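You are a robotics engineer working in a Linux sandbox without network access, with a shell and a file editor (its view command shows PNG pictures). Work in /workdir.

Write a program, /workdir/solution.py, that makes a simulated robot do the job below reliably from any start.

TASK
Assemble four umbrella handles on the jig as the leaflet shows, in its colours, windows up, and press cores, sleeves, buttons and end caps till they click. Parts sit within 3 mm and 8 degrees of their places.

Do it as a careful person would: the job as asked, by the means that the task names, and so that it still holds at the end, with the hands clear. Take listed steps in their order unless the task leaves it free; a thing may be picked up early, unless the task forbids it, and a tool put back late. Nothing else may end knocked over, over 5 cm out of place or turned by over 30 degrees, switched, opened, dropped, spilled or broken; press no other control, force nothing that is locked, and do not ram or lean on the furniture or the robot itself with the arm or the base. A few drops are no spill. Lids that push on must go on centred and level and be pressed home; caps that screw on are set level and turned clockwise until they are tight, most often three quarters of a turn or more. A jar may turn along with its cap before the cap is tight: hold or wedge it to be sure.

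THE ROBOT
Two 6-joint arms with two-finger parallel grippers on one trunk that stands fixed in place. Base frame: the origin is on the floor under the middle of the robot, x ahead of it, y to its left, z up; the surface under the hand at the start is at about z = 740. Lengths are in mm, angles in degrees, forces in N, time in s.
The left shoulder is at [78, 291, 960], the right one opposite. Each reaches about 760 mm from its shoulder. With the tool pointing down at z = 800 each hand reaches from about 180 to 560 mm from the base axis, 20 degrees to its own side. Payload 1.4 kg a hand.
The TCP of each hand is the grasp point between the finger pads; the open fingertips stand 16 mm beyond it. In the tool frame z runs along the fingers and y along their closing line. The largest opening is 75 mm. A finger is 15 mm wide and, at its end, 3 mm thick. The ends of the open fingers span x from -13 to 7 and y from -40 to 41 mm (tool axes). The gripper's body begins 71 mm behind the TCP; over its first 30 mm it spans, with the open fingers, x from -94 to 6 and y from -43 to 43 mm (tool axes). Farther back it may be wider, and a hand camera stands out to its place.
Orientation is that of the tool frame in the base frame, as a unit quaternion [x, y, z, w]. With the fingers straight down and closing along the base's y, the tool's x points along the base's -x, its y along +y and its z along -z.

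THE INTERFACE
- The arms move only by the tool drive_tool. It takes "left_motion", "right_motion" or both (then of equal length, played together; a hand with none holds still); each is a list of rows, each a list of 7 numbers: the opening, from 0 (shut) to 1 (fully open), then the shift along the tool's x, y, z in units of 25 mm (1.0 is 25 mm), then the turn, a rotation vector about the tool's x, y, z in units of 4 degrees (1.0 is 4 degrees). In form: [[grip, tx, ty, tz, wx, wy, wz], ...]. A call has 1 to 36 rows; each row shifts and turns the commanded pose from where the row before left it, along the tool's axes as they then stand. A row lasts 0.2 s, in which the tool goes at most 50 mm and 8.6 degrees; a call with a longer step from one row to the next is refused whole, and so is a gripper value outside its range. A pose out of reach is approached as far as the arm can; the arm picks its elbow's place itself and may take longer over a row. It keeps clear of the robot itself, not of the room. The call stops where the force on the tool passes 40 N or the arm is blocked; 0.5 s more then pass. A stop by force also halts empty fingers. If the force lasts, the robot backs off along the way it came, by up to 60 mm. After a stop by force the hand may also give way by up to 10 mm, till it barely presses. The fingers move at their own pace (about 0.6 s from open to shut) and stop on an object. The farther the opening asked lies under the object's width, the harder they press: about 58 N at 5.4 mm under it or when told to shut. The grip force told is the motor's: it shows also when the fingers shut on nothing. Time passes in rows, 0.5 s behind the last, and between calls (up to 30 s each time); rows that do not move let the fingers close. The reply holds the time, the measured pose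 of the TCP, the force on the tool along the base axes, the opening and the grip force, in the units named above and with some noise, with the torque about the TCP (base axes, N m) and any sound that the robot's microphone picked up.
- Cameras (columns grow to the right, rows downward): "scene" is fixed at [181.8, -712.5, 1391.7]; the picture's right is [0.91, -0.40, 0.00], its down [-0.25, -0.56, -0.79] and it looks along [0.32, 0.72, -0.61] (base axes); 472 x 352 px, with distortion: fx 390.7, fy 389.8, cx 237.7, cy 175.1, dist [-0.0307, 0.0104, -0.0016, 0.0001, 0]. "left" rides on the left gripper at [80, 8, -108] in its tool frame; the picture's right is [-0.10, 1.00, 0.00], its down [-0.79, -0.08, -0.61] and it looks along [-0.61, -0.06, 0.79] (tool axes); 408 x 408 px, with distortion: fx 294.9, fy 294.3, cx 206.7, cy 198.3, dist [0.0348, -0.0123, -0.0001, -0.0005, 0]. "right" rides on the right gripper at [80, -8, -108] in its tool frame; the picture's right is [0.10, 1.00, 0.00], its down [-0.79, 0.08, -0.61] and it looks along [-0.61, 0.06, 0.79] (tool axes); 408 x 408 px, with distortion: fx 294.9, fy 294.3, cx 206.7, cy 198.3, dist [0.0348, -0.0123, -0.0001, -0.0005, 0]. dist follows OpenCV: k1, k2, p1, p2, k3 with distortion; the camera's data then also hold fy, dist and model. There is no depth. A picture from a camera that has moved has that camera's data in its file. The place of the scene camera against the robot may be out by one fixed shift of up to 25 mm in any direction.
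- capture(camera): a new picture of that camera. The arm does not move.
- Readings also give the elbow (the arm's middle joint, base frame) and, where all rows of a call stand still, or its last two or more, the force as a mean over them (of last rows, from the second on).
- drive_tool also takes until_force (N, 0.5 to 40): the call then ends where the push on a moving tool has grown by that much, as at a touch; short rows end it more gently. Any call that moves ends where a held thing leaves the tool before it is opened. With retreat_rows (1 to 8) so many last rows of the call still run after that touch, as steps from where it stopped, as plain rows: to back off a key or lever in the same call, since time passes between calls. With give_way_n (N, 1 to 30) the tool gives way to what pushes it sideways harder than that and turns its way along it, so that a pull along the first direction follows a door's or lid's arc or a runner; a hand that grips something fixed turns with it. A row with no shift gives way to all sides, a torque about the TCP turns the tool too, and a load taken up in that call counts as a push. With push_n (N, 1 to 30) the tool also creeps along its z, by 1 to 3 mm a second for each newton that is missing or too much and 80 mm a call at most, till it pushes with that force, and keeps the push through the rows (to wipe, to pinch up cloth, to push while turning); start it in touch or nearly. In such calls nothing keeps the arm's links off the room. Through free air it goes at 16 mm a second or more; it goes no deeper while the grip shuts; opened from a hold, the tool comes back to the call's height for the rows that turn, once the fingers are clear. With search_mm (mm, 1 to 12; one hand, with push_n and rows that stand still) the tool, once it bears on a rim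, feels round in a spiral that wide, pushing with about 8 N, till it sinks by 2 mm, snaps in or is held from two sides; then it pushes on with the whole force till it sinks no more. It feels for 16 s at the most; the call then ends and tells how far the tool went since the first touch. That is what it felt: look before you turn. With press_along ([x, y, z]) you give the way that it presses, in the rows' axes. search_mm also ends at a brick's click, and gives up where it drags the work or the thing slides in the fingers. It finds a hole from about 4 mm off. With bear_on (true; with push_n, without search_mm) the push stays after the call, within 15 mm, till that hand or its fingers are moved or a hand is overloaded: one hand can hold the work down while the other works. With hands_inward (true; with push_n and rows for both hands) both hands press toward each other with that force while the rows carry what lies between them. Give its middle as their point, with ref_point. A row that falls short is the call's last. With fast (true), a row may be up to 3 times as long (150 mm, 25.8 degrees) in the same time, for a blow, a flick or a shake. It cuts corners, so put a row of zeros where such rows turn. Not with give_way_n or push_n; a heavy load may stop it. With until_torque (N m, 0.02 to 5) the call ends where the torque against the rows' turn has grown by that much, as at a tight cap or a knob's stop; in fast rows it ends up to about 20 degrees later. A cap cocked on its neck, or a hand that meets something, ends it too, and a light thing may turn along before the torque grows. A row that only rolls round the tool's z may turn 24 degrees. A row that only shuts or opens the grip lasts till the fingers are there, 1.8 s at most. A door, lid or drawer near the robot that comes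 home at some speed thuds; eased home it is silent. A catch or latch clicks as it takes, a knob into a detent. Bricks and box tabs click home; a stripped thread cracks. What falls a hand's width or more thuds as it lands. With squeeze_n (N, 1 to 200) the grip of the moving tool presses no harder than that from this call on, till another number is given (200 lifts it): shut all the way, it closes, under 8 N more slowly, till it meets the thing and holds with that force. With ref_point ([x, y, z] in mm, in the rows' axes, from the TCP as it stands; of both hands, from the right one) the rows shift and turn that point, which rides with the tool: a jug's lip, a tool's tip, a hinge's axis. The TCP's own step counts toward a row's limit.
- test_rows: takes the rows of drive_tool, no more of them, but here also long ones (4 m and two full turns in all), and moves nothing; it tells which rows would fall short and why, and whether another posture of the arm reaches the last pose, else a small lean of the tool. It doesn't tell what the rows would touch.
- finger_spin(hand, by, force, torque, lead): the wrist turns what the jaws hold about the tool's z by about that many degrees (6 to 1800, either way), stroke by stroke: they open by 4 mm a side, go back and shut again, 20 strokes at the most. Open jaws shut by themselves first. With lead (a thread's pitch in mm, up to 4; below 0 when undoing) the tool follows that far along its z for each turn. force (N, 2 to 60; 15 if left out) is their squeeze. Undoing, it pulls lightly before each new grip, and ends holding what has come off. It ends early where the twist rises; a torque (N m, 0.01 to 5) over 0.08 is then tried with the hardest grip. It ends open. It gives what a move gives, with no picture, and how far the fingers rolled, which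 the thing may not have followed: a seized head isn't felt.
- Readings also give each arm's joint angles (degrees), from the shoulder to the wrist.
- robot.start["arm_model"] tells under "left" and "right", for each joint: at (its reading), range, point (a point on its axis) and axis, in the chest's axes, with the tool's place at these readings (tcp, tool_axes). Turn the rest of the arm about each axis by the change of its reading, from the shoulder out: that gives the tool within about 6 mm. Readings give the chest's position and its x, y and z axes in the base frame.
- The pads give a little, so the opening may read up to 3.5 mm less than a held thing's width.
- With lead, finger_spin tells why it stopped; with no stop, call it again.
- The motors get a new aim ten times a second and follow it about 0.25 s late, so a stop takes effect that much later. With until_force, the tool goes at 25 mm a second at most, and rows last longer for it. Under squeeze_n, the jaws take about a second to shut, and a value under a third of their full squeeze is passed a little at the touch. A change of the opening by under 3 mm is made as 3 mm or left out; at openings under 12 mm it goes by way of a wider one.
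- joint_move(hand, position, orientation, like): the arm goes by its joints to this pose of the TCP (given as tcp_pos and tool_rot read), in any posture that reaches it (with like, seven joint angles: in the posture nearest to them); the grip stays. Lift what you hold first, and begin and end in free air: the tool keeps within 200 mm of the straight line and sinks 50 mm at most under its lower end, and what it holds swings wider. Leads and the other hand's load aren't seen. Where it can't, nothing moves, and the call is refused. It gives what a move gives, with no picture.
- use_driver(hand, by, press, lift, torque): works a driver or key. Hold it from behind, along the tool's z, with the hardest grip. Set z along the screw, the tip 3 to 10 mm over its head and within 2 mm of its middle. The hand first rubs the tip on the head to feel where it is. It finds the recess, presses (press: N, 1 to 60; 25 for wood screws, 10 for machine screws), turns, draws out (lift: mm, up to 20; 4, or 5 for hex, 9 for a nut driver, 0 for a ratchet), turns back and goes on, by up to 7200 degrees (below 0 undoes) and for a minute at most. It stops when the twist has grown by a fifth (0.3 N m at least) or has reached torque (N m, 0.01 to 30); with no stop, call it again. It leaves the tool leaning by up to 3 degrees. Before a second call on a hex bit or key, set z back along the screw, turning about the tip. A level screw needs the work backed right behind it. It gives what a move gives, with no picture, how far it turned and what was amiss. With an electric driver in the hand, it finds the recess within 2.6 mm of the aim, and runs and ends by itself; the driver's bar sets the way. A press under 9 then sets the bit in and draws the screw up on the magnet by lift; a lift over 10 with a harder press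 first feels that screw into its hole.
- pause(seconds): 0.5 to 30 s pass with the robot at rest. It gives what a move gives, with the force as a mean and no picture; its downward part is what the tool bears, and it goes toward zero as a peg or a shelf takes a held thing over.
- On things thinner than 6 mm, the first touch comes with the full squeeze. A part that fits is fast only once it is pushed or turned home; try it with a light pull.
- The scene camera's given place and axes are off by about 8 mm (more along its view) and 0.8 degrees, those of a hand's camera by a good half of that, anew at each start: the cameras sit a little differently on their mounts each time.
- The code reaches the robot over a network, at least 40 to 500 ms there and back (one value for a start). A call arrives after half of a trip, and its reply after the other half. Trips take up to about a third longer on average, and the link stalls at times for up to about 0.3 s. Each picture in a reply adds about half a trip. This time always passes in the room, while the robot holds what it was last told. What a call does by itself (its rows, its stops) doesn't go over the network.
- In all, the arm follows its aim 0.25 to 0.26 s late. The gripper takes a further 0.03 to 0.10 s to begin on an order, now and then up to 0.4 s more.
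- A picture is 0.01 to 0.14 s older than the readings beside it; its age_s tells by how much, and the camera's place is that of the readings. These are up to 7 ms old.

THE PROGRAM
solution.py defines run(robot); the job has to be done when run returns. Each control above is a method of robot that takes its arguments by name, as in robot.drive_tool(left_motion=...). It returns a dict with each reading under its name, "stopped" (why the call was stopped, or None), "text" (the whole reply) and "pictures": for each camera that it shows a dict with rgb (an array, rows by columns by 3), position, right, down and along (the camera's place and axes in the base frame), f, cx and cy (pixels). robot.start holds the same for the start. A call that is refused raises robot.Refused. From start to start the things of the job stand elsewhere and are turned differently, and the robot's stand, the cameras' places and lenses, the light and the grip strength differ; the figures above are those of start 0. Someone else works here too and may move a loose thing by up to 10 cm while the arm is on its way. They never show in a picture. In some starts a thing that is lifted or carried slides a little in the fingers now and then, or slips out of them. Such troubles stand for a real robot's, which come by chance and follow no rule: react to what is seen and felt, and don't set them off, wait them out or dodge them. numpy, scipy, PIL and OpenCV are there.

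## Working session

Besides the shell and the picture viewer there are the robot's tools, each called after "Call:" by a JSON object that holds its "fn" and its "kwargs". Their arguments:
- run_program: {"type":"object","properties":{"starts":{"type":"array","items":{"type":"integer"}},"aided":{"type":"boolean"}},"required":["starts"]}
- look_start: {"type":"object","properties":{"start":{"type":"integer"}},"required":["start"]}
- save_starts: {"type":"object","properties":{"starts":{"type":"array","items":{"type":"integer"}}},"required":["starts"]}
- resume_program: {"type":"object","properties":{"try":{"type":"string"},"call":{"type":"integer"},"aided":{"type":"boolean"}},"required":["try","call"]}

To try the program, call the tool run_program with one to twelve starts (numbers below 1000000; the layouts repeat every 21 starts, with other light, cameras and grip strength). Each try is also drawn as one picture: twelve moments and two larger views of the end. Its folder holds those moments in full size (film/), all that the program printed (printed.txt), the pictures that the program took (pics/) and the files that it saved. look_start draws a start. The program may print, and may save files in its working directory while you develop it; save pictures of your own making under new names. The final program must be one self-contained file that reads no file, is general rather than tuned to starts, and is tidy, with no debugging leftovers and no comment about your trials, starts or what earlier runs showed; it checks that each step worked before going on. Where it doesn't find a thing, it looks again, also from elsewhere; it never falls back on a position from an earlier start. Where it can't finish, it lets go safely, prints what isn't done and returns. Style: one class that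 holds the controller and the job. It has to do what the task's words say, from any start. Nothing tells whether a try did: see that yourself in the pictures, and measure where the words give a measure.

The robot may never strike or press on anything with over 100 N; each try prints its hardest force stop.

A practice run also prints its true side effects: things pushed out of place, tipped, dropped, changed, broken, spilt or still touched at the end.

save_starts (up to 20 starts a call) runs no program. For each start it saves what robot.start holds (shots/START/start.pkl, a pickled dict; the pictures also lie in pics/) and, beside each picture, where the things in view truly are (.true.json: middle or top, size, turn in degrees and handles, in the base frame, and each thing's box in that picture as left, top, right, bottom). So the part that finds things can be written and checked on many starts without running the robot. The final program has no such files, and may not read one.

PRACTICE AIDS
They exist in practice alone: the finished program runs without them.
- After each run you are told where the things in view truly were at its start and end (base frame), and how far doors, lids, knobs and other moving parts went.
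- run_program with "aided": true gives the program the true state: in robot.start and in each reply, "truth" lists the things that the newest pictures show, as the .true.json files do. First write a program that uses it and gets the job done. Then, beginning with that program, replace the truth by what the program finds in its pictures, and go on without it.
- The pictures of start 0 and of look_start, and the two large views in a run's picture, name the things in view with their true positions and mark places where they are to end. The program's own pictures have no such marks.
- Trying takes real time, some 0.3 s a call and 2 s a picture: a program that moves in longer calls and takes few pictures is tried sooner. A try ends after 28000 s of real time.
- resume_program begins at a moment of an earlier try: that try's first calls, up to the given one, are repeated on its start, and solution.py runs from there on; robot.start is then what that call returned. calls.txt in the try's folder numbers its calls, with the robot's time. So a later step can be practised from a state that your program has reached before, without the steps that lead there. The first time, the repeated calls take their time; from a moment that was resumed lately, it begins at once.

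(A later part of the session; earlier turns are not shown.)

```bash
cd /workdir && wc -l src/*.py dev/*.py solution.py && cat src/a_geom.py src/b_vision.py
```

```text
   117 src/a_geom.py
   266 src/b_vision.py
   166 src/c_models.py
   272 src/d_job.py
   106 src/e_move.py
    62 src/f_plan.py
    87 src/g_handle.py
    50 dev/armcal.py
    62 dev/cal2.py
    58 dev/cal3.py
    48 dev/dv.py
    93 dev/ex.py
    38 dev/exp.py
    48 dev/fing.py
    23 dev/jigfit.py
    37 dev/kin.py
    39 dev/mock.py
    33 dev/models.py
  1076 dev/prog.py
    36 dev/replay.py
    20 dev/show.py
   158 dev/vis.py
    20 dev/vis0.py
    32 solution.py
  2947 total
"""Assembles four umbrella handles on the jig: cores, catches, sleeves, buttons, end caps.

Lengths are in mm and angles in degrees.  A pose is a 4 x 4 matrix.  The frame of the jig and of
every part has x along the pegs toward the jig's wall and z up, as the part sits when assembled.
"""
from itertools import product
from types import SimpleNamespace as Record

import cv2
import numpy as np
from numpy.linalg import inv, norm
from scipy.spatial import ConvexHull
from scipy.spatial.transform import Rotation

# ---------------------------------------------------------------------------------- poses


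def frame(rotation=None, position=(0, 0, 0)):
    pose = np.eye(4)
    pose[:3, 3] = position
    if rotation is not None:
        pose[:3, :3] = rotation
    return pose


def twist(vector):
    """The pose for a shift (three numbers) and a rotation vector (three more)."""
    return frame(cv2.Rodrigues(np.radians(np.array(vector[3:], float)))[0], vector[:3])


def untwist(pose):
    return np.r_[pose[:3, 3], Rotation.from_matrix(pose[:3, :3]).as_rotvec(degrees=True)]


def shift(x=0., y=0., z=0.):
    return frame(position=(x, y, z))


def turn(axis, angle):
    return twist(np.r_[0, 0, 0, np.eye(3)['xyz'.index(axis)] * angle])


def apply(pose, points):
    """Points under a pose, or under each of a stack of poses."""
    moved = np.asarray(points, float) @ np.swapaxes(pose[..., :3, :3], -1, -2)
    return moved + (pose[:3, 3] if pose.ndim == 2 else pose[..., None, :3, 3])


def unit(vectors):
    return vectors / (norm(vectors, axis=-1, keepdims=True) + 1e-12)


def skew(v):
    return np.array([[0, -v[2], v[1]], [v[2], 0, -v[0]], [-v[1], v[0], 0]])


def adjoint(pose):
    """Takes a small twist about the axes of `pose` to the same twist in its parent frame."""
    rotation = pose[:3, :3]
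    return np.block([[rotation, np.radians(skew(pose[:3, 3]) @ rotation)], [np.zeros((3, 3)), rotation]])


def spread(shifts, turns):
    """The covariance of a twist with these standard deviations."""
    return np.diag(np.r_[np.broadcast_to(shifts, 3), np.broadcast_to(turns, 3)].astype(float) ** 2)


# ---------------------------------------------------------------------------------- arms

MIRROR = {'right': np.ones((4, 4)), 'left': np.outer([1, -1, 1, 1], [1, -1, 1, 1])}
AXES = np.array([[0, 0, 1], [0, 1, 0], [0, 1, 0], [0, 1, 0], [1, 0, 0], [0, 1, 0]], float)
PIVOTS = np.array([[60, -300, 960], [80, -300, 960], [80, -300, 1224], [20, -300, 1469],
                   [20, -300, 1543], [20, -300, 1543]], float)
TOOL_AT_ZERO = frame([[1, 0, 0], [0, 0, 1], [0, -1, 0]], (64, -133.7, 1543))
LOWEST_JOINTS = np.array([-70, -60, 36, -84, 20, -113])
HIGHEST_JOINTS = np.array([100, 110, 168, 84, 160, 113])
DOWN = turn('y', 180)


def forward(hand, joints):
    """The tool's pose, and its twist (in its own axes) for a degree of each joint."""
    pose, axes, pivots = np.eye(4), [], []
    for axis, pivot, angle in zip(AXES, PIVOTS, joints):
        axes.append(pose[:3, :3] @ axis)
        pivots.append(apply(pose, pivot))
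        rotation = cv2.Rodrigues(axis * np.radians(angle))[0]
        pose = pose @ frame(rotation, pivot - rotation @ pivot)
    pose = pose @ TOOL_AT_ZERO
    shifts = np.radians(np.cross(axes, pose[:3, 3] - pivots)) @ pose[:3, :3]
    signs = MIRROR[hand][0, :3]
    jacobian = np.c_[shifts * signs, np.array(axes) @ pose[:3, :3] * signs * signs[1]].T
    return pose * MIRROR[hand], jacobian


def inverse(hand, poses):
    """The joint angles for tool poses, and how many degrees they stay inside their limits."""
    poses = poses * MIRROR[hand]
    x, y, z, tip = (poses[..., :3, i] for i in range(4))
    wrist = tip - 44 * x - 166.3 * z - PIVOTS[0]
    heading = np.arctan2(wrist[..., 1], wrist[..., 0])
    across = np.stack([-np.sin(heading), np.cos(heading), 0 * heading], -1)
    slope = np.arctan2(np.cos(heading) * z[..., 0] + np.sin(heading) * z[..., 1], z[..., 2])
    slope = (slope + np.pi / 2) % (2 * np.pi) - np.pi / 2
    out = np.hypot(wrist[..., 0], wrist[..., 1]) - 20 - 74 * np.sin(slope)
    up = wrist[..., 2] - 74 * np.cos(slope)
    upper, fore, kink = 264, np.hypot(60, 245), np.arctan2(60, 245)
    stretch = (out ** 2 + up ** 2 - upper ** 2 - fore ** 2) / (2 * upper * fore)
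    bend = np.arccos(np.clip(stretch, -1, .96))
    shoulder = np.arctan2(out, up) - np.arctan2(fore * np.sin(bend), upper + fore * np.cos(bend))
    joints = np.degrees(np.stack([
        heading, shoulder, bend + kink, slope - shoulder - bend - kink,
        np.arccos(np.clip((across * z).sum(-1), -1, 1)),
        np.arctan2((across * x).sum(-1), (across * y).sum(-1))], -1))
    room = np.minimum(joints - LOWEST_JOINTS, HIGHEST_JOINTS - joints).min(-1)
    return joints, room - 60 * np.maximum(stretch - .96, 0)


# ---------------------------------------------------------------------------------- shapes
# A shape holds sample points of its edges (place, direction, radius, weight; a radius makes the
# point an outline of a round face) and the convex solids that it hides things with.


def line(start, end, step=2.5, weight=1., radius=0.):
    start, end = np.array(start, float), np.array(end, float)
    length = norm(end - start)
    count = max(1, int(length / step + .5))
    trim = min(.7, length / 4)
    along = trim + (np.arange(count)[:, None] + .5) / count * (length - 2 * trim)
    rest = np.tile(np.r_[(end - start) / length, radius, weight], (count, 1))
    return np.c_[start + along * (end - start) / length, rest]


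def path(corners, **options):
    return np.vstack([line(a, b, **options) for a, b in zip(corners, corners[1:])])


def rectangle(x0, x1, y0, y1, z, **options):
    return path([(x0, y0, z), (x1, y0, z), (x1, y1, z), (x0, y1, z), (x0, y0, z)], **options)


def arc(x, radius, y=0., z=0., start=0., end=360., count=36, weight=1.):
    """Points of a circle round a line along x; angles count from z toward y."""
    angle = np.radians(start + (np.arange(count) + .5) / count * (end - start))
    sin, cos, one = np.sin(angle), np.cos(angle), np.ones(count)
    return np.c_[x * one, y + radius * sin, z + radius * cos, 0 * one, cos, -sin, 0 * one, weight * one]


def flanks(start, end, radius, **options):
    return np.vstack([line(start, end, radius=side * radius, **options) for side in (-1, 1)])


def block(x0, x1, y0, y1, z0, z1):
    return np.array(list(product((x0, x1), (y0, y1), (z0, z1))), float)


def block_edges(x0, x1, y0, y1, z0, z1, **options):
    posts = [line((x, y, z0), (x, y, z1), **options) for x in (x0, x1) for y in (y0, y1)]
    return np.vstack(posts + [rectangle(x0, x1, y0, y1, z, **options) for z in (z0, z1)])


def drum(x0, x1, radius, y=0.):
    return np.vstack([arc(x, radius, y, count=16)[:, :3] for x in (x0, x1)])


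def shape(edges, solids):
    planes = np.tile([0., 0, 0, -99], (len(solids), 20, 1))
    for row, solid in zip(planes, solids):
        faces = np.unique(np.round(ConvexHull(solid).equations, 3) + 0., axis=0)
        row[:len(faces)] = faces
    return Record(edges=np.vstack(edges), planes=planes, solids=solids)


def combine(placed):
    """One shape from (pose, shape) pairs."""
    edges = [np.c_[apply(pose, s.edges[:, :3]), s.edges[:, 3:6] @ pose[:3, :3].T, s.edges[:, 6:]]
             for pose, s in placed]
    return Record(edges=np.vstack(edges), planes=np.vstack([s.planes @ inv(pose) for pose, s in placed]),
                  solids=[apply(pose, solid) for pose, s in placed for solid in s.solids])


# ---------------------------------------------------------------------------------- pictures


def project(lens, points):
    depth = np.maximum(points[..., 2], 1.)
    x, y = points[..., 0] / depth, points[..., 1] / depth
    k1, k2, p1, p2 = lens['dist'][:4]
    r2 = np.minimum(x * x + y * y, 2.)
    gain = 1 + r2 * (k1 + r2 * k2)
    return np.stack([lens['cx'] + lens['f'] * (x * gain + 2 * p1 * x * y + p2 * (r2 + 2 * x * x)),
                     lens['cy'] + lens['fy'] * (y * gain + 2 * p2 * x * y + p1 * (r2 + 2 * y * y))], -1)


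def rays(lens, pixels):
    matrix = np.array([[lens['f'], 0, lens['cx']], [0, lens['fy'], lens['cy']], [0, 0, 1]])
    flat = cv2.undistortPoints(np.array(pixels, float).reshape(-1, 1, 2), matrix, np.array(lens['dist'], float))
    return np.c_[flat[:, 0], np.ones(len(flat))]


def sample(image, pixels, method=cv2.INTER_LINEAR):
    return cv2.remap(image, pixels.astype(np.float32), None, method, borderMode=cv2.BORDER_REPLICATE)


def prepare(picture, table):
    """A picture in which the table is mid grey; `table` is its tone as the camera gives it.

    A tone holds the logarithms of green, of red over green and of green over blue.
    """
    rgb = picture['rgb'].astype(np.float32)
    rgb *= 170 / max(np.percentile(rgb[::4, ::4, 1], 85), 30)
    logs = np.log(cv2.GaussianBlur(rgb, (0, 0), .7) + 10)
    tone = cv2.transform(logs, np.float32([[0, 1, 0], [1, -1, 0], [0, 1, -1]])) - np.float32(table)
    rgb *= np.exp(np.float32([-1.07 * table[1], 0, 1.07 * table[2]]))
    return sharpen(Record(lens=picture, rgb=rgb, tone=tone, blockers=np.zeros((0, 20, 4))), 1., 1.)


def sharpen(view, light, colour):
    """The view ready for edge work, with these weights on brightness and on colour."""
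    mix = np.float32([[.3, .5, .2], [1.1, -1.1, 0], [.5, .5, -1]]) * np.float32([[light], [colour], [colour]])
    image = cv2.GaussianBlur(cv2.transform(view.rgb, mix), (0, 0), .6)
    dx, dy = (cv2.Sobel(image, -1, *order, scale=.125) for order in ((1, 0), (0, 1)))
    xx, xy, yy = (cv2.transform(a, np.ones((1, 3), np.float32)) for a in (dx * dx, dx * dy, dy * dy))
    size = np.sqrt(xx + yy)
    gain = 1 / ((size + 1e-3) * (size + 4))
    fine = cv2.resize(image, None, fx=2, fy=2, interpolation=cv2.INTER_CUBIC)
    return Record(**{**vars(view), 'fine': fine, 'slant': cv2.merge([(xx - yy) * gain, 2 * xy * gain])})


def hidden(points, planes, margin):
    """Which points the solids hide from the camera; both are in the camera's frame."""
    slope = (points @ planes[..., :3].reshape(-1, 3).T).reshape(len(points), *planes.shape[:2]).astype(np.float32)
    cross = (margin - planes[..., 3]).astype(np.float32) / np.where(np.abs(slope) < 1e-6, np.float32(1e-6), slope)
    enter = np.where(slope < -1e-6, cross, 0).max(2)
    leave = np.where(slope >= -1e-6, cross, 1).min(2)
    return (np.maximum(enter, 0) < np.minimum(leave, 1)).any(1)


def visible(view, pose, model, blockers=None):
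    """The model's edge points that the camera can see, with their numbers."""
    edges = model.edges.copy()
    sight = edges[:, :3] - inv(pose)[:3, 3]
    sight -= edges[:, 3:6] * (sight * edges[:, 3:6]).sum(1, keepdims=True)
    lean = np.clip(edges[:, 6:7] / norm(sight, axis=1, keepdims=True), -1, 1)
    edges[:, :3] += edges[:, 6:7] * (np.sqrt(1 - lean ** 2) * unit(np.cross(edges[:, 3:6], sight)) - lean * unit(sight))
    points = apply(pose, edges[:, :3])
    pixels = project(view.lens, points)
    seen = (points[:, 2] > 20) & (pixels > 3).all(1) & (pixels < np.array(view.rgb.shape[1::-1]) - 4).all(1)
    for planes, margin in ((view.blockers, 1.2), (blockers, .6), (model.planes @ inv(pose), -.25)):
        if planes is not None and len(planes) and seen.any():
            seen[seen] = ~hidden(points[seen], planes, margin)
    return edges[seen], np.flatnonzero(seen)


def outline(view, pose, edges):
    """The pixels of edge points, their normals, and how far a twist of the pose moves them."""
    points = apply(pose, edges[:, :3])
    pixels = project(view.lens, points)
    tangent = unit(project(view.lens, points + .2 * edges[:, 3:6] @ pose[:3, :3].T) - pixels)
    normal = np.c_[-tangent[:, 1], tangent[:, 0]]
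    depth = points[:, 2:]
    pull = np.c_[normal, -(normal * points[:, :2]).sum(1, keepdims=True) / depth] @ pose[:3, :3]
    pull *= view.lens['f'] / depth
    return pixels, normal, np.c_[pull, np.radians(np.cross(edges[:, :3], pull))]


def match(view, pixels, normal, width):
    """The offset of the likeliest picture edge along each normal, and how distinct it is."""
    steps = np.arange(-2.5 * width - 1.5, 2.5 * width + 1.6, .5)
    places = 2 * (pixels[:, None] + steps[:, None] * normal[:, None]) + .5
    tangent = normal[:, None, ::-1] * [1, -1]
    profile = sum(sample(view.fine, places + side * tangent) for side in (-2.4, 0, 2.4)) / 3
    strength = norm(profile[:, 2:] - profile[:, :-2], axis=2)
    before, middle, after = strength[:, :-2], strength[:, 1:-1], strength[:, 2:]
    score = (middle >= before) * (middle > after) * (middle > 1.8) * np.sqrt(middle)
    score = score * np.exp(-.5 * (steps[2:-2] / width) ** 2)
    best = np.arange(len(pixels)), score.argmax(1)
    a, b, c = before[best], middle[best], after[best]
    offset = steps[2:-2][best[1]] + .25 * (a - c) / np.minimum(a - 2 * b + c, -1e-6)
    found = score[best] > 0
    return np.where(found, offset, 0), found * b * b / (b * b + 20)


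def best_slide(view, pixels, normal, weight, reach):
    """The shift in the picture, up to `reach` pixels, that lays the points best on its edges."""
    steps = np.linspace(-reach, reach, 2 * int(reach / 1.3) + 3)
    slides = np.stack(np.meshgrid(steps, steps), -1).reshape(-1, 2)
    keep = slice(None, None, 1 + len(pixels) // 150)
    slant = sample(view.slant, pixels[keep, None] + slides)
    nx, ny = normal[keep, :1], normal[keep, 1:]
    score = weight[keep] @ np.maximum(slant[..., 0] * (nx * nx - ny * ny) + slant[..., 1] * 2 * nx * ny, 0)
    return slides[np.argmax(score * np.exp(-.15 * (slides ** 2).sum(1) / reach ** 2))]


def fit(view, model, guess, covariance, blockers=None, reach=0., widths=(3, 2, 1.4, 1, 1), start=None):
    """Fits a model's edges to a picture.  Poses are in the camera's frame.

    Gives the pose, the information that the picture adds on it, the share of the edges that
    agree with the picture, and their number.
    """
    prior, pose = inv(covariance), guess if start is None else start
    for index, width in enumerate(widths):
        if index in (0, 2, len(widths) - 1):
            edges = visible(view, pose, model, blockers)[0]
        if len(edges) < 8:
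            return Record(pose=guess, information=np.zeros((6, 6)), quality=0., support=0.)
        pixels, normal, jacobian = outline(view, pose, edges)
        slide = best_slide(view, pixels, normal, edges[:, 7], reach) if reach and not index else np.zeros(2)
        offset, distinct = match(view, pixels + slide, normal, width)
        error, residual, pull = offset + normal @ slide, offset, untwist(inv(pose) @ guess)
        for _ in range(3):
            weight = edges[:, 7] * distinct / (1 + (2 * residual / width) ** 2) / (.7 * width) ** 2
            information = jacobian.T @ (jacobian * weight[:, None])
            step = np.linalg.solve(information + prior, jacobian.T @ (weight * error) + prior @ pull)
            residual = error - jacobian @ step
        pose = pose @ twist(step)
    slant = sample(view.slant, (pixels + (error - residual)[:, None] * normal)[None])[0]
    aligned = (slant[:, 0] * (normal[:, 0] ** 2 - normal[:, 1] ** 2) + 2 * slant[:, 1] * normal.prod(1)) / (norm(slant, axis=1) + .1)
    support = float(edges[:, 7] @ (distinct * np.clip(aligned / .7, 0, 1) * np.exp(-.5 * (residual / .7) ** 2)))
    return Record(pose=pose, information=information, quality=support / edges[:, 7].sum(), support=support)


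def pin(view, guess, covariance, points, pixels):
    """The likeliest pose near the guess that puts these points of a model on these pixels."""
    pose, prior = guess, inv(covariance)
    for _ in range(3):
        now = project(view.lens, apply(pose, points))
        jacobian = np.stack([(project(view.lens, apply(pose @ twist(step), points)) - now).ravel() / .01
                             for step in .01 * np.eye(6)], 1)
        pull = jacobian.T @ (pixels - now).ravel() + prior @ untwist(inv(pose) @ guess)
        pose = pose @ twist(np.linalg.solve(jacobian.T @ jacobian + prior, pull))
    return pose


def cover(view, solids, grow=0):
    """The mask of the pixels that convex solids cover; their corners are in the camera's frame."""
    mask = np.zeros(view.rgb.shape[:2], np.uint8)
    for solid in solids:
        if solid[:, 2].min() > 5:
            cv2.fillConvexPoly(mask, cv2.convexHull(np.round(8 * project(view.lens, solid)).astype(np.int32)), 1, shift=3)
    return cv2.dilate(mask, np.ones((2 * grow + 1,) * 2, np.uint8)) > 0


def silhouette(view, pose, model, window):
    """The mask of a model in a window (left, top, size) of a picture."""
    mask = np.zeros((window[2], window[2]), np.uint8)
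    corners = np.round(8 * (project(view.lens, apply(pose, np.vstack(model.solids))) - window[:2])).astype(np.int32)
    for solid in np.split(corners, np.cumsum([len(solid) for solid in model.solids])[:-1]):
        cv2.fillConvexPoly(mask, cv2.convexHull(solid), 1, shift=3)
    return mask > 0


def on_level(view, pixels, height):
    """Where the rays of these pixels meet a level plane; rays that don't are carried far off."""
    directions = rays(view.lens, pixels) @ view.pose[:3, :3].T
    return view.pose[:3, 3] + directions * (height - view.pose[2, 3]) / np.minimum(directions[:, 2:], -.02)


def blobs(view, mask, height):
    """The patches of a mask, each with its place on a level plane and its area in mm2 across the view."""
    count, labels, stats, centres = cv2.connectedComponentsWithStats(mask.astype(np.uint8), connectivity=4)
    found = []
    for index in np.flatnonzero(stats[1:, 4] >= 6) + 1:
        place = on_level(view, centres[index], height)[0]
        offset = apply(inv(view.pose), place)
        area = stats[index, 4] * offset[2] ** 3 / norm(offset) / view.lens['f'] ** 2
        found.append(Record(pixel=centres[index], place=place, area=area, mask=labels == index))
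    return found


def painted(tone, colour):
    """Which pixels show a colour; their tone is taken against the table's."""
    light, red, yellow = np.moveaxis(tone, -1, 0)
    return {'red': (red > .55) & (yellow < .3) & (light < -.45),
            'yellow': (yellow > .55) & (red < .3) & (light > -.9),
            'blue': (yellow < -.42) & (red < -.12),
            'pink': (red > .16) & (red < .6) & (yellow < -.13) & (light > -.9),
            'teal': (red < -.36) & (yellow > -.42),
            'black': (light < -.62) & (np.abs(red + .05) < .13) & (yellow < -.02) & (yellow > -.38),
            'white': (light > -.55) & (np.abs(red + .05) < .09) & (yellow < -.09) & (yellow > -.38),
            'beige': (yellow > .09) & (yellow < .55) & (red > .02) & (red < .03 + .55 * yellow) & (light > -.9),
            'wood': (red > .085) & (red < .35) & (yellow > .02) & (yellow < .5)}[colour]
```

```bash
cd /workdir && cat src/c_models.py src/d_job.py
```

```text
# ---------------------------------------------------------------------------------- the things

TABLE, PEG_HEIGHT, PITCH = 740., 781.8, 80.
PEGS = PITCH * np.array([1.5, .5, -.5, -1.5])
SLEEVES = ('black', 'blue', 'pink', 'teal')
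BUTTONS = ('red', 'white', 'black', 'yellow')


def finger_shape(gap):
    """The fingers' edges, and the hand as it hides things from its camera, in the tool's frame."""
    edges, solids = [], [block(-94, 8, -48, 48, -100, -56), block(-94, 8, -gap / 2 - 26, gap / 2 + 26, -72, -54)]
    for side in (-1, 1):
        def corners(*points):
            return [(x, side * (gap / 2 + y), z) for x, y, z in points]
        edges.append(path(corners((5.85, 2.83, 15.7), (6.05, 7.45, -11.17), (6.2, 17.88, -36.47)), step=2))
        edges.append(line(*corners((5.8, .1, 15.76), (5.8, 1.7, 15.76)), step=.5))
        if gap > 40:
            edges.append(path(corners((4, 0, 15.9), (-5, 0, 15.9), (-17.24, .04, 2.5), (-28.97, .8, -10.6),
                                      (-43.2, 1.8, -26.2))))
        for cuts in (((16, -5, 2.8), (-11, -29.5, 7.5)), ((-11, -29.5, 7.5), (-48, -68, 23), (-60, -94, 23))):
            solids.append(np.array(corners(*[(x, y, z) for z, back, thick in cuts for x in (back, 6) for y in (0, thick)])))
    return shape(edges, solids)


def jig_shape(half=159.49, thick=17.33, top=13.95, plate=-33.85, front=-74.15, lx=9.20, lh=5.77, lw=13.72, ih=3.54, iw=4.87,
              collar=8.94, cl=13.95, pin=4.88, pl=24.31, er=3.65, sy=149.54, s1=-64.00, s2=-12.82, sr=4.28):
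    edges = [line((x, -half, z), (x, half, z), step=7, weight=weight)
             for x, z, weight in ((0, top, .5), (thick, top, .5), (front, plate, .5), (0, plate, .2))]
    solids = [block(0, thick, -half, half, plate, top), block(front, thick, -half, half, plate - 8, plate)]
    for side in (-1, 1):
        y = side * half
        edges.append(path([(thick, y, top), (0, y, top), (0, y, plate), (front, y, plate)], step=4))
        for x in (s1, s2):
            screw = arc(plate, sr, side * sy, x, count=10, weight=.5)
            edges.append(screw[:, [2, 1, 0, 5, 4, 3, 6, 7]])
    for y in PEGS:
        edges += [rectangle(lx - lh, lx + lh, y - lw, y + lw, top), rectangle(lx - ih, lx + ih, y - iw, y + iw, top),
                  flanks((-cl, y, 0), (0, y, 0), collar, step=3.3), flanks((-pl, y, 0), (-cl, y, 0), pin, step=3.3),
                  arc(-cl, collar, y, count=14, weight=.5), arc(-pl, er, y, count=8, weight=.5)]
        solids += [drum(-cl, 0, collar, y), drum(-pl, -cl, pin, y)]
    return shape(edges, solids)


def core_shape(front=26.46, back=-1.96, radius=16.76, stem=5.68, tail=-26.46, flat=11.81, f0=2.45, f1=21.36, fw=12.64, s0=7.84, s1=16.07,
               sw=12.35, rim=16.37, brim=16.66):
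    edges = [flanks((back, 0, 0), (front - 1, 0, 0), radius, step=2), flanks((tail, 0, 0), (back, 0, 0), stem, step=2),
             arc(front, rim), arc(back, brim), arc(tail, stem, start=-80, end=80, count=7, weight=.6),
             rectangle(s0, s1, -sw, sw, flat, step=2, weight=.7), rectangle(f0, f1, -fw, fw, flat, step=2, weight=.4)]
    body = drum(f0, f1, radius)
    body[:, 2] = np.minimum(body[:, 2], flat)
    return shape(edges, [body, drum(back, f0, radius), drum(f1, front, rim), drum(tail, back, stem)])


def sleeve_shape(front=42., back=-35.6, radius=18.85, rim=19.45, brim=19.15, boss=8.55, tail=-42., w0=17.25, w1=35.5, ww=6.8,
                 bulge=19.75):
    angle, sill = np.degrees(np.arcsin(ww / radius)), np.sqrt(radius ** 2 - ww ** 2)
    edges = [flanks((back + 2, 0, 0), (front - 1, 0, 0), bulge, step=3.5), arc(front, rim), arc(back, brim, weight=.6),
             arc(tail, boss, count=20, weight=.6), flanks((tail, 0, 0), (back, 0, 0), boss, weight=.6)]
    edges += [arc(x, radius, start=-.7 * angle, end=.7 * angle, count=8) for x in (w0, w1)]
    edges += [line((w0 + 2, y, sill), (w1 - 2, y, sill), step=1.3) for y in (-ww, ww)]
    return shape(edges, [drum(back, front, brim), drum(tail, back, boss)])


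def cap_shape(front=6.5, back=-5.8, radius=20., rim=19.8, brim=19.):
    edges = [flanks((back + 1, 0, 0), (front, 0, 0), radius, step=1.5), arc(front, rim, count=48), arc(back, brim, count=48)]
    return shape(edges, [np.vstack([drum(front, front, rim), drum(back, back, brim)])])


def rounded_square(half, low, high, lower, upper):
    """Corners (y, z) of a square whose lower and upper corners are rounded."""
    corners = []
    for y, z, radius, start in ((half, high, upper, 0), (half, low, lower, 90), (-half, low, lower, 180), (-half, high, upper, 270)):
        centre = np.array([y, z]) - radius * np.sign([y, z])
        corners += [centre + radius * np.array([np.sin(a), np.cos(a)]) for a in np.radians(start + np.arange(4) * 30)]
    return np.array(corners + corners[:1])


def catch_shape(thick=3.35, half=11.3, low=-13., high=11.3, lower=8.7, upper=6., ih=7.8, il=-10.8, iu=8.8, ir=4., hx=8.7, hy=6.45,
                top=11.6, under=10.2):
    outer, inner = rounded_square(half, low, high, lower, upper), rounded_square(ih, il, iu, ir, 2)
    edges = [path([(x, y, z) for y, z in ring], step=2.2, weight=weight)
             for x in (-thick, thick) for ring, weight in ((outer, 1), (inner, .6))]
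    edges += [rectangle(-hx, hx, -hy, hy, top, step=1.5), rectangle(-hx, hx, -hy, hy, under, step=1.5, weight=.6)]
    solids = [np.array([(x, y, z) for x in (-thick, thick) for y, z in (*outer[i:i + 3], *inner[i:i + 3])]) for i in range(0, 16, 2)]
    return shape(edges, solids + [block(-hx, hx, -hy, hy, under, top)])


def button_shape(hx=8.16, hy=5.58, hz=4.15, radius=1.4):
    inner = np.array([hx, hy, hz]) - radius
    corners = block(*np.c_[-inner, inner].ravel())
    edges = [flanks(a, b, radius, step=1.3) for a, b in product(corners, corners) if (a < b).sum() == (a != b).sum() == 1]
    box = inner + .8 * radius
    return shape(edges, [block(*np.c_[-box, box].ravel())])


def hand_points(gap):
    """Points on the hand's skin, in the tool's frame: fingers, body, wrist and camera."""
    points = []
    for z, back, thick in ((16, -5, 2.8), (12, -9, 3.5), (7, -13.5, 4.4), (1, -18.5, 5.4), (-7, -26, 6.8), (-16, -34, 9.5),
                           (-26, -43, 13.7), (-38, -57, 18.5), (-54, -78, 23)):
        for x in np.linspace(back, 6.2, 3 if z > 10 else 5):
            points += [(x, side * (gap / 2 + y), z) for side in (-1, 1) for y in (0, thick)]
    points += product((-94, -69, -44, -19, 7), (-46, -23, 0, 23, 46), (-68,))
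    points += product((-94, -44, 7), (-46, 46), (-101,))
    points += product((-80, -8), (-32, 0, 32), (-135, -175))
    points += [(x, y, z) for x, z in ((62, -86), (96, -112), (112, -136), (35, -112)) for y in (-32, -11, 11, 32)]
    return np.array(points, float)


def round_grasps(stations, width, depth):
    """Grasps across a round part; rows of (pose, width, cost, whether it can go on the jig so)."""
    for x, lean, pitch, flip in product(stations, range(-180, 180, 10), range(-24, 56, 6), (0, 180)):
        pose = shift(x) @ turn('x', lean) @ turn('z', flip) @ turn('y', -pitch) @ DOWN @ shift(.45 * (16 - depth) - .5, 0, -depth)
        yield pose, width, ((pitch - 30) / 22) ** 2 + abs(x - stations[0]) / 8, abs(lean) <= 30 and not flip


def pinch(rotation, point):
    """The tool's pose that puts the middle of the fingertips' lower edge at a point, and no corner below it."""
    slope = np.clip(-rotation[2, 0] / .35, -1, 1)
    position = point - apply(rotation, (.5 + 2.5 * slope, 0, 15 - 1.5 * abs(slope)))
    position[2] = point[2] - apply(rotation, [(-5, 0, 16), (6, 0, 16)])[:, 2].min()
    return shift(*position) @ rotation


def small_grasps(level, sides):
    """Grasps of a catch or button: across y from above for the jig, and across any of the sides to move it."""
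    for pitch in range(-20, 56, 5):
        yield pinch(turn('y', -pitch) @ DOWN, np.array([0, 0, level])), sides[0][1], ((pitch - 10) / 25) ** 2, True
    for (rotation, width, centre), angle, flip, bite in product(sides, range(-180, 180, 6), (0, 180), (6, 3.5, 1)):
        pose = shift(*centre) @ rotation @ turn('z', flip) @ turn('y', -angle) @ DOWN @ shift(-.5, 0, bite - 16)
        yield pose, width, (6 - bite) ** 2 / 10, False


def kind(name, model, grasps, seat, **facts):
    """A kind of part.

    It goes to its seat (from the peg's root) along `way`, nose first.  It is clear of its mate
    `clear` before the seat, meets it `entry` before the seat and is let go `short` before it.
    """
    poses, widths, costs, final = map(np.array, zip(*grasps))
    return Record(name=name, shape=model, grasps=poses, widths=widths, costs=costs, final=final, seat=np.array(seat), **facts)


def part_kinds():
    """The kinds of parts in the leaflet's order, with the turns that leave each alike and the ways it can lie."""
    same, half = np.eye(4), turn('z', 180)
    pushed = dict(way=np.array([1., 0, 0]), short=0., contrast=(1., 1.), tolerance=(2, .5, .5, 2, 1.5, 1.5))
    dropped = dict(way=np.array([0., 0, -1]), contrast=(.35, 3.5))
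    kinds = [
        kind('core', core_shape(), round_grasps((9,), 33.2, 7), (-41.8, 0, 0), nose=26.5, clear=20, entry=9,
             symmetries=[same], rests=[shift(z=16.8)], **pushed),
        kind('catch', catch_shape(), small_grasps(-1., [(same, 22.5, (0, 0, 0)), (turn('z', 90), 17, (0, 0, 10))]),
             (-29.85, 0, 2), nose=13, clear=34, entry=23, short=11.5, tolerance=(.45, .9, 1.5, 3, 2, 1.5), symmetries=[same, half],
             rests=[shift(z=13), shift(z=6.2) @ turn('y', 77), shift(z=11.3) @ turn('x', 90)], **dropped),
        kind('sleeve', sleeve_shape(), round_grasps((-4,), 39.3, 7), (-56.2, 0, 0), nose=42, clear=62, entry=29.6,
             symmetries=[same], rests=[shift(z=19.8)], **pushed),
        kind('button', button_shape(), small_grasps(-.3, [(same, 11.2, (0, 0, 0)), (turn('z', 90), 16.3, (0, 0, 0)),
                                                          (turn('x', 90), 8.4, (0, 0, 0))]),
             (-29.85, 0, 18.5), nose=4.2, clear=18, entry=5.5, short=0., tolerance=(.5, .5, 1.2, 3, 3, 1.5),
             symmetries=[same, half, turn('x', 180), turn('y', 180)],
             rests=[shift(z=4.2), shift(z=5.6) @ turn('x', 90), shift(z=8.2) @ turn('y', 90)], **dropped),
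        kind('cap', cap_shape(), round_grasps((-.5,), 40, 7), (-98.3, 0, 0), nose=6.5, clear=20, entry=6.5,
             symmetries=[turn('x', roll) for roll in range(-30, 31, 10)], rests=[shift(z=20)], **pushed)]
    return {entry.name: entry for entry in kinds}


# ---------------------------------------------------------------------------------- the robot

HANDS = ('left', 'right')
STIFFNESS = np.array([80., 80, 80, 10, 10, 10])                     # N m per radian
FRICTION = np.array([[.42, 1.3, .65, .65, .7, .6], [-.42, -1.4, -1.2, -.85, -.6, -.55]])   # degrees of lag, each way
STEP_LAG = np.array([[.2, .98, .48, .3, .41, .32], [-.2, -1.25, -.85, -.48, -.34, -.28]])  # the same after a small step
STEP_GAIN = np.array([.33, .4, .17, .2, .18, .17])                  # more lag for each degree of a step
KICK = np.array([.1, .4, .3, .5, .5, .5])                           # the brief extra lead that frees a joint
FLEX = np.array([.3, .1, .07, .08, .15, .13])                       # the share of a lag that the motors don't read
SLACK = np.array([.14, .07, .1, .15, .15, .15])                     # what no calibration foretells, in degrees
SLACK_TRAVEL = np.array([.8, 8, 8, 8, 4, 4])                        # the travel that renews it
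SCATTER = np.array([.06, .14, .18, .13, .09, .09])                  # by how much a small step misses
MOST_LAG = 27.                                                      # beyond this the arm counts as blocked
SAFE_HEIGHT = 830.
OFFSET, PLAY, BASE, TOOL = (slice(6 * i, 6 * i + 6) for i in range(4))
JIG = slice(48, 54)
JIG_GUESS = shift(500, 70, PEG_HEIGHT)


def base_of(hand):
    return shift(60, 300 if hand == 'left' else -300, 920)


def tool_at(hand, x, y, z, pitch=0., roll=0., yaw=None):
    """A tool pose that leans `pitch` from straight down, outward from the arm's base unless `yaw` is given."""
    if yaw is None:
        yaw = np.degrees(np.arctan2(y - base_of(hand)[1, 3], x - base_of(hand)[0, 3]))
    return shift(x, y, z) @ turn('z', yaw) @ turn('y', -pitch) @ DOWN @ turn('z', roll)


def flex(lag):
    return (FLEX - .04) * np.clip(lag, 1.1 * FRICTION[1], 1.1 * FRICTION[0]) + .04 * lag


def sag(joints):
    return np.multiply.outer(.75 * np.sin(np.radians(joints[..., 1:4].sum(-1))), np.eye(6)[3])


class Assembler:
    """The controller of both arms, and the job."""

    def __init__(self, robot):
        self.robot = robot
        self.errors, self.doubt = np.zeros(54), np.zeros((54, 54))
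        self.doubt[JIG, JIG] = spread([50, 80, .5], [.05, .05, 8])
        self.work, self.kinds, self.things, self.fixtures, self.arms = jig_shape(), part_kinds(), [], [], {}
        for index, hand in enumerate(HANDS):
            self.arms[hand] = Record(span=slice(24 * index, 24 * index + 24), opening=75., step_lag=STEP_LAG.copy(),
                                     table=np.float32([5.14, .08, .21]), held=None, grip=None,
                                     joints=np.delete(robot.start[hand + '_joint angles'], 2))
            self.doubt[self.arms[hand].span, self.arms[hand].span] = self.first_doubt(hand)
        self.read(robot.start)
        for hand, arm in self.arms.items():
            arm.command = arm.joints.copy()
            arm.mount = inv(forward(hand, arm.joints)[0]) @ self.camera_reading(robot.start['pictures'][hand])
            arm.camera = arm.mount

    # ------------------------------------------------------------------------------ where the hands truly are

    @staticmethod
    def first_doubt(hand):
        """The covariance of an arm's errors: they turn the tool much more than they shift it."""
        doubt = np.diag(np.r_[.5, .6, .7, 2.5, 2, 3, SLACK, 4, 4, 3, .25, .25, .01, .7, .5, 1.2, .25, .3, .2] ** 2)
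        pose, jacobian = forward(hand, np.array([20., 35, 80, 60, 90, 20]))
        mix = np.eye(24)
        mix[12:15, 3] = -pose[:3, :3] @ jacobian[:3, 3]
        return mix @ doubt @ mix.T

    def tool(self, hand, sensitivity=False):
        """The tool's true pose, as far as it is known; also its twist for each of the arm's errors, if asked."""
        arm = self.arms[hand]
        errors = self.errors[arm.span]
        links = arm.joints + errors[OFFSET] + errors[PLAY] + sag(arm.joints) - flex(arm.command - arm.joints)
        pose, jacobian = forward(hand, links)
        pose = base_of(hand) @ twist(errors[BASE]) @ inv(base_of(hand)) @ pose @ twist(errors[TOOL])
        if sensitivity:
            return pose, np.c_[jacobian, jacobian, adjoint(inv(pose) @ base_of(hand)), np.eye(6)]
        return pose

    def angles(self, hand, poses):
        """The angles that the motors would read, but for their flex, at true tool poses; and the room to the limits."""
        errors = self.errors[self.arms[hand].span]
        base = base_of(hand) @ twist(errors[BASE]) @ inv(base_of(hand))
        links, room = inverse(hand, inv(base) @ poses @ inv(twist(errors[TOOL])))
        return links - errors[OFFSET] - errors[PLAY] - sag(links), room

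    @property
    def jig(self):
        return JIG_GUESS @ twist(self.errors[JIG])

    def note_joints(self, hand, joints):
        arm = self.arms[hand]
        keep = np.ones(len(self.errors))
        keep[arm.span][PLAY] = np.exp(-np.maximum(np.abs(joints - arm.joints) - .08, 0) / SLACK_TRAVEL)
        fresh = np.zeros(len(self.errors))
        fresh[arm.span][PLAY] = SLACK ** 2
        self.errors *= keep
        self.doubt = self.doubt * np.outer(keep, keep) + np.diag(fresh * (1 - keep ** 2))
        arm.joints = joints

    def read(self, reply):
        self.reply = reply
        for hand, arm in self.arms.items():
            joints = np.delete(reply[hand + '_joint angles'], 2)
            pose, jacobian = forward(hand, joints)
            miss = apply(inv(pose), reply[hand + '_tcp_pos'])
            joints += jacobian[:3].T @ np.linalg.solve(jacobian[:3] @ jacobian[:3].T + 2 * np.eye(3), miss)
            self.note_joints(hand, joints)
            arm.gap = reply[hand + '_finger_gap']
        return reply

    # ------------------------------------------------------------------------------ looking

    @staticmethod
    def camera_reading(picture):
        axes = np.c_[picture['right'], picture['down'], picture['along']]
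        return frame(Rotation.from_matrix(axes).as_matrix(), picture['position'])

    def look(self, hand):
        """A new picture from a hand's camera, with what is needed to place it later."""
        arm = self.arms[hand]
        picture = self.robot.capture(camera=hand)['pictures'][hand]
        self.note_joints(hand, inverse(hand, self.camera_reading(picture) @ inv(arm.mount))[0])
        view = prepare(picture, arm.table)
        view.hand, view.joints, view.command, view.gap = hand, arm.joints, arm.command, arm.gap
        self.place_view(view)
        return view

    def place_view(self, view):
        arm = self.arms[view.hand]
        now = arm.joints, arm.command
        arm.joints, arm.command = view.joints, view.command
        tool, view.sensitivity = self.tool(view.hand, True)
        arm.joints, arm.command = now
        view.pose = tool @ arm.camera
        view.blockers = finger_shape(view.gap).planes @ arm.camera

    def calibrate_camera(self, hand, views):
        """Finds where the camera sits on its hand from the fingers in its pictures."""
        arm, fingers = self.arms[hand], finger_shape(views[0].gap)
        nominal = inv(arm.mount)
        doubt = adjoint(arm.mount) @ spread([3, 3, 5.5], .35) @ adjoint(arm.mount).T
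        for view in views:
            view.blockers = view.blockers[:0]
        pose = max((fit(view, fingers, nominal, doubt * 3, reach=24, start=shift(z=depth) @ nominal)
                    for view in views[:3] for depth in (-9, -3, 3, 9)), key=lambda result: result.support).pose
        for _ in range(2):
            results = [fit(view, fingers, pose, spread(3, 1), widths=(1.4, 1)) for view in views]
            information = sum(result.information for result in results) * 4 / len(views)
            pull = sum(result.information @ untwist(inv(pose) @ result.pose) for result in results) * 4 / len(views)
            pose = pose @ twist(np.linalg.solve(information + inv(doubt), pull + inv(doubt) @ untwist(inv(pose) @ nominal)))
        arm.camera = inv(pose)
        for view in views:
            self.place_view(view)

    def balance_colours(self, hand, views):
        """Takes the commonest pale yellow on the table's plane for the table's tone in this camera."""
        grid, tones = np.array(list(product(range(230, 640, 12), range(-450, 560, 12), [TABLE]))), []
        for view in views:
            points = apply(inv(view.pose), grid)
            pixels = project(view.lens, points)
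            seen = (points[:, 2] > 50) & (pixels > 0).all(1) & (pixels < view.rgb.shape[0]).all(1)
            tones.append(sample(view.tone, pixels[None])[0][seen])
        tones = np.vstack(tones)
        tones = tones[(tones[:, 0] > -.4) & (norm(tones[:, 1:], axis=1) < .15)]
        middle = np.median(tones, axis=0)
        for _ in range(4):
            middle = np.median(tones[norm(tones[:, 1:] - middle[1:], axis=1) < .05], axis=0)
        self.arms[hand].table += middle
        for view in views:
            vars(view).update(vars(prepare(view.lens, self.arms[hand].table)))
            self.place_view(view)

    def find_jig(self, view):
        """Looks for the jig by the coloured labels on its wall; tells whether it was found."""
        self.note_joints(view.hand, view.joints)
        self.place_view(view)
        pose, slopes = self.expect_jig(view)
        doubt = slopes @ self.doubt @ slopes.T + spread(.5, .2)
        free = ~cover(view, [apply(inv(self.arms[view.hand].camera), s) for s in finger_shape(view.gap).solids[2:]], 2)
        marks = []
        for y, colour, area in zip(PEGS, ('red', 'blue', 'pink', 'teal'), (60, 200, 200, 200)):
            for blob in blobs(view, painted(view.tone, colour) & free, PEG_HEIGHT + 14):
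                if .3 < blob.area / area < 2 and np.abs(blob.place - apply(self.jig, (0, y, 0))).max() < 170:
                    marks.append(((9.2, y, 14), blob.pixel, blob.place))
        pairs = [(a, b) for a, b in product(marks, marks)
                 if a[0][1] > b[0][1] and norm((a[2] - b[2]) / (a[0][1] - b[0][1]) - (0, 1, 0)) < .4]
        best = None
        for group in sorted(pairs, key=lambda pair: pair[1][0][1] - pair[0][0][1])[:8] + [(mark,) for mark in marks[:6]]:
            points, pixels = (np.array([mark[i] for mark in group]) for i in (0, 1))
            for roll in (0, -4, 4):
                start = pin(view, pose @ turn('x', roll), doubt, points, pixels)
                result = fit(view, self.work, pose, 2 * doubt, reach=5, widths=(5, 4, 3, 2, 1.4, 1, 1), start=start)
                if result.support > 80 and (best is None or result.quality > best.quality):
                    best = result
            if best and best.quality > .72:
                break
        self.last = best
        if best is None or best.quality < .58:
            return False
        self.learn(view, best)
        return True

    def expect_jig(self, view):
        """Where the jig should be in a view, and how that depends on the errors."""
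        pose = inv(view.pose) @ self.jig
        slopes = np.zeros((6, len(self.errors)))
        slopes[:, self.arms[view.hand].span] = -adjoint(inv(self.arms[view.hand].camera @ pose)) @ view.sensitivity
        slopes[:, JIG] = np.eye(6)
        return pose, slopes

    def learn(self, view, result):
        """Corrects the arm's errors and the jig's place by a fit of the jig."""
        pose, slopes = self.expect_jig(view)
        noise = inv(result.information + 1e-4 * np.eye(6)) + spread(.1, .03)
        gain = self.doubt @ slopes.T @ inv(slopes @ self.doubt @ slopes.T + noise)
        self.errors = self.errors + gain @ untwist(inv(pose) @ result.pose)
        self.doubt = self.doubt - gain @ slopes @ self.doubt
        self.doubt = (self.doubt + self.doubt.T) / 2
        self.place_view(view)

    def sight_jig(self, view, blockers=None):
        """Measures the jig in a view and learns from it; tells whether that worked."""
        pose, slopes = self.expect_jig(view)
        doubt = slopes @ self.doubt @ slopes.T * 3 + spread(.3, .1)
        edges = visible(view, pose, self.work, blockers)[0]
        if len(edges) < 60:
            return False
        jacobian = outline(view, pose, edges)[2]
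        reach = min(40., 1.5 * np.sqrt(np.percentile(np.einsum('ij,jk,ik->i', jacobian, doubt, jacobian), 80)))
        result = fit(view, self.work, pose, doubt, blockers, reach, (5, 4, 3, 2, 1.4, 1) if reach > 12 else (2.5, 2, 1.4, 1))
        self.last = result
        if result.quality < .55:
            return False
        self.learn(view, result)
        return True

    # ------------------------------------------------------------------------------ motors

    def rows(self, hand, commands):
        """The rows of drive_tool that take an arm's command through (joint angles, pace) pairs."""
        arm, rows = self.arms[hand], []
        pose = forward(hand, arm.command)[0]
        for goal, pace in commands:
            for count in range(1, 200):
                poses = [pose] + [forward(hand, q)[0] for q in np.linspace(arm.command, goal, count + 1)[1:]]
                steps = np.array([untwist(inv(a) @ b) for a, b in zip(poses, poses[1:])]) / [25, 25, 25, 4, 4, 4]
                if norm(steps.reshape(-1, 3), axis=1).max() < 1.95 * pace:
                    break
            rows += [[arm.opening / 75, *step] for step in steps.tolist()]
            pose, arm.command = poses[-1], np.array(goal)
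        return rows

    def drive(self, commands, rest=0, **options):
        """Plays joint commands, given for each hand that moves; tells why it stopped, if it did."""
        rows = {hand: self.rows(hand, goals) for hand, goals in commands.items()}
        count = max(map(len, rows.values())) + rest
        for hand in rows:
            rows[hand] += [[self.arms[hand].opening / 75] + [0.] * 6] * (count - len(rows[hand]))
        for first in range(0, count, 36):
            motions = {hand + '_motion': rows[hand][first:first + 36] for hand in rows}
            if self.read(self.robot.drive_tool(**motions, **options))['stopped']:
                for hand in rows:
                    self.arms[hand].command = self.arms[hand].joints.copy()
                return self.reply['stopped']
        return None

    def take_command(self, hand, pose):
        """Goes to a pose by the joints, which also makes it the known command."""
        quaternion = Rotation.from_matrix(pose[:3, :3]).as_quat()
        self.read(self.robot.joint_move(hand=hand, position=pose[:3, 3].tolist(), orientation=quaternion.tolist()))
        self.arms[hand].command = inverse(hand, pose)[0]
```

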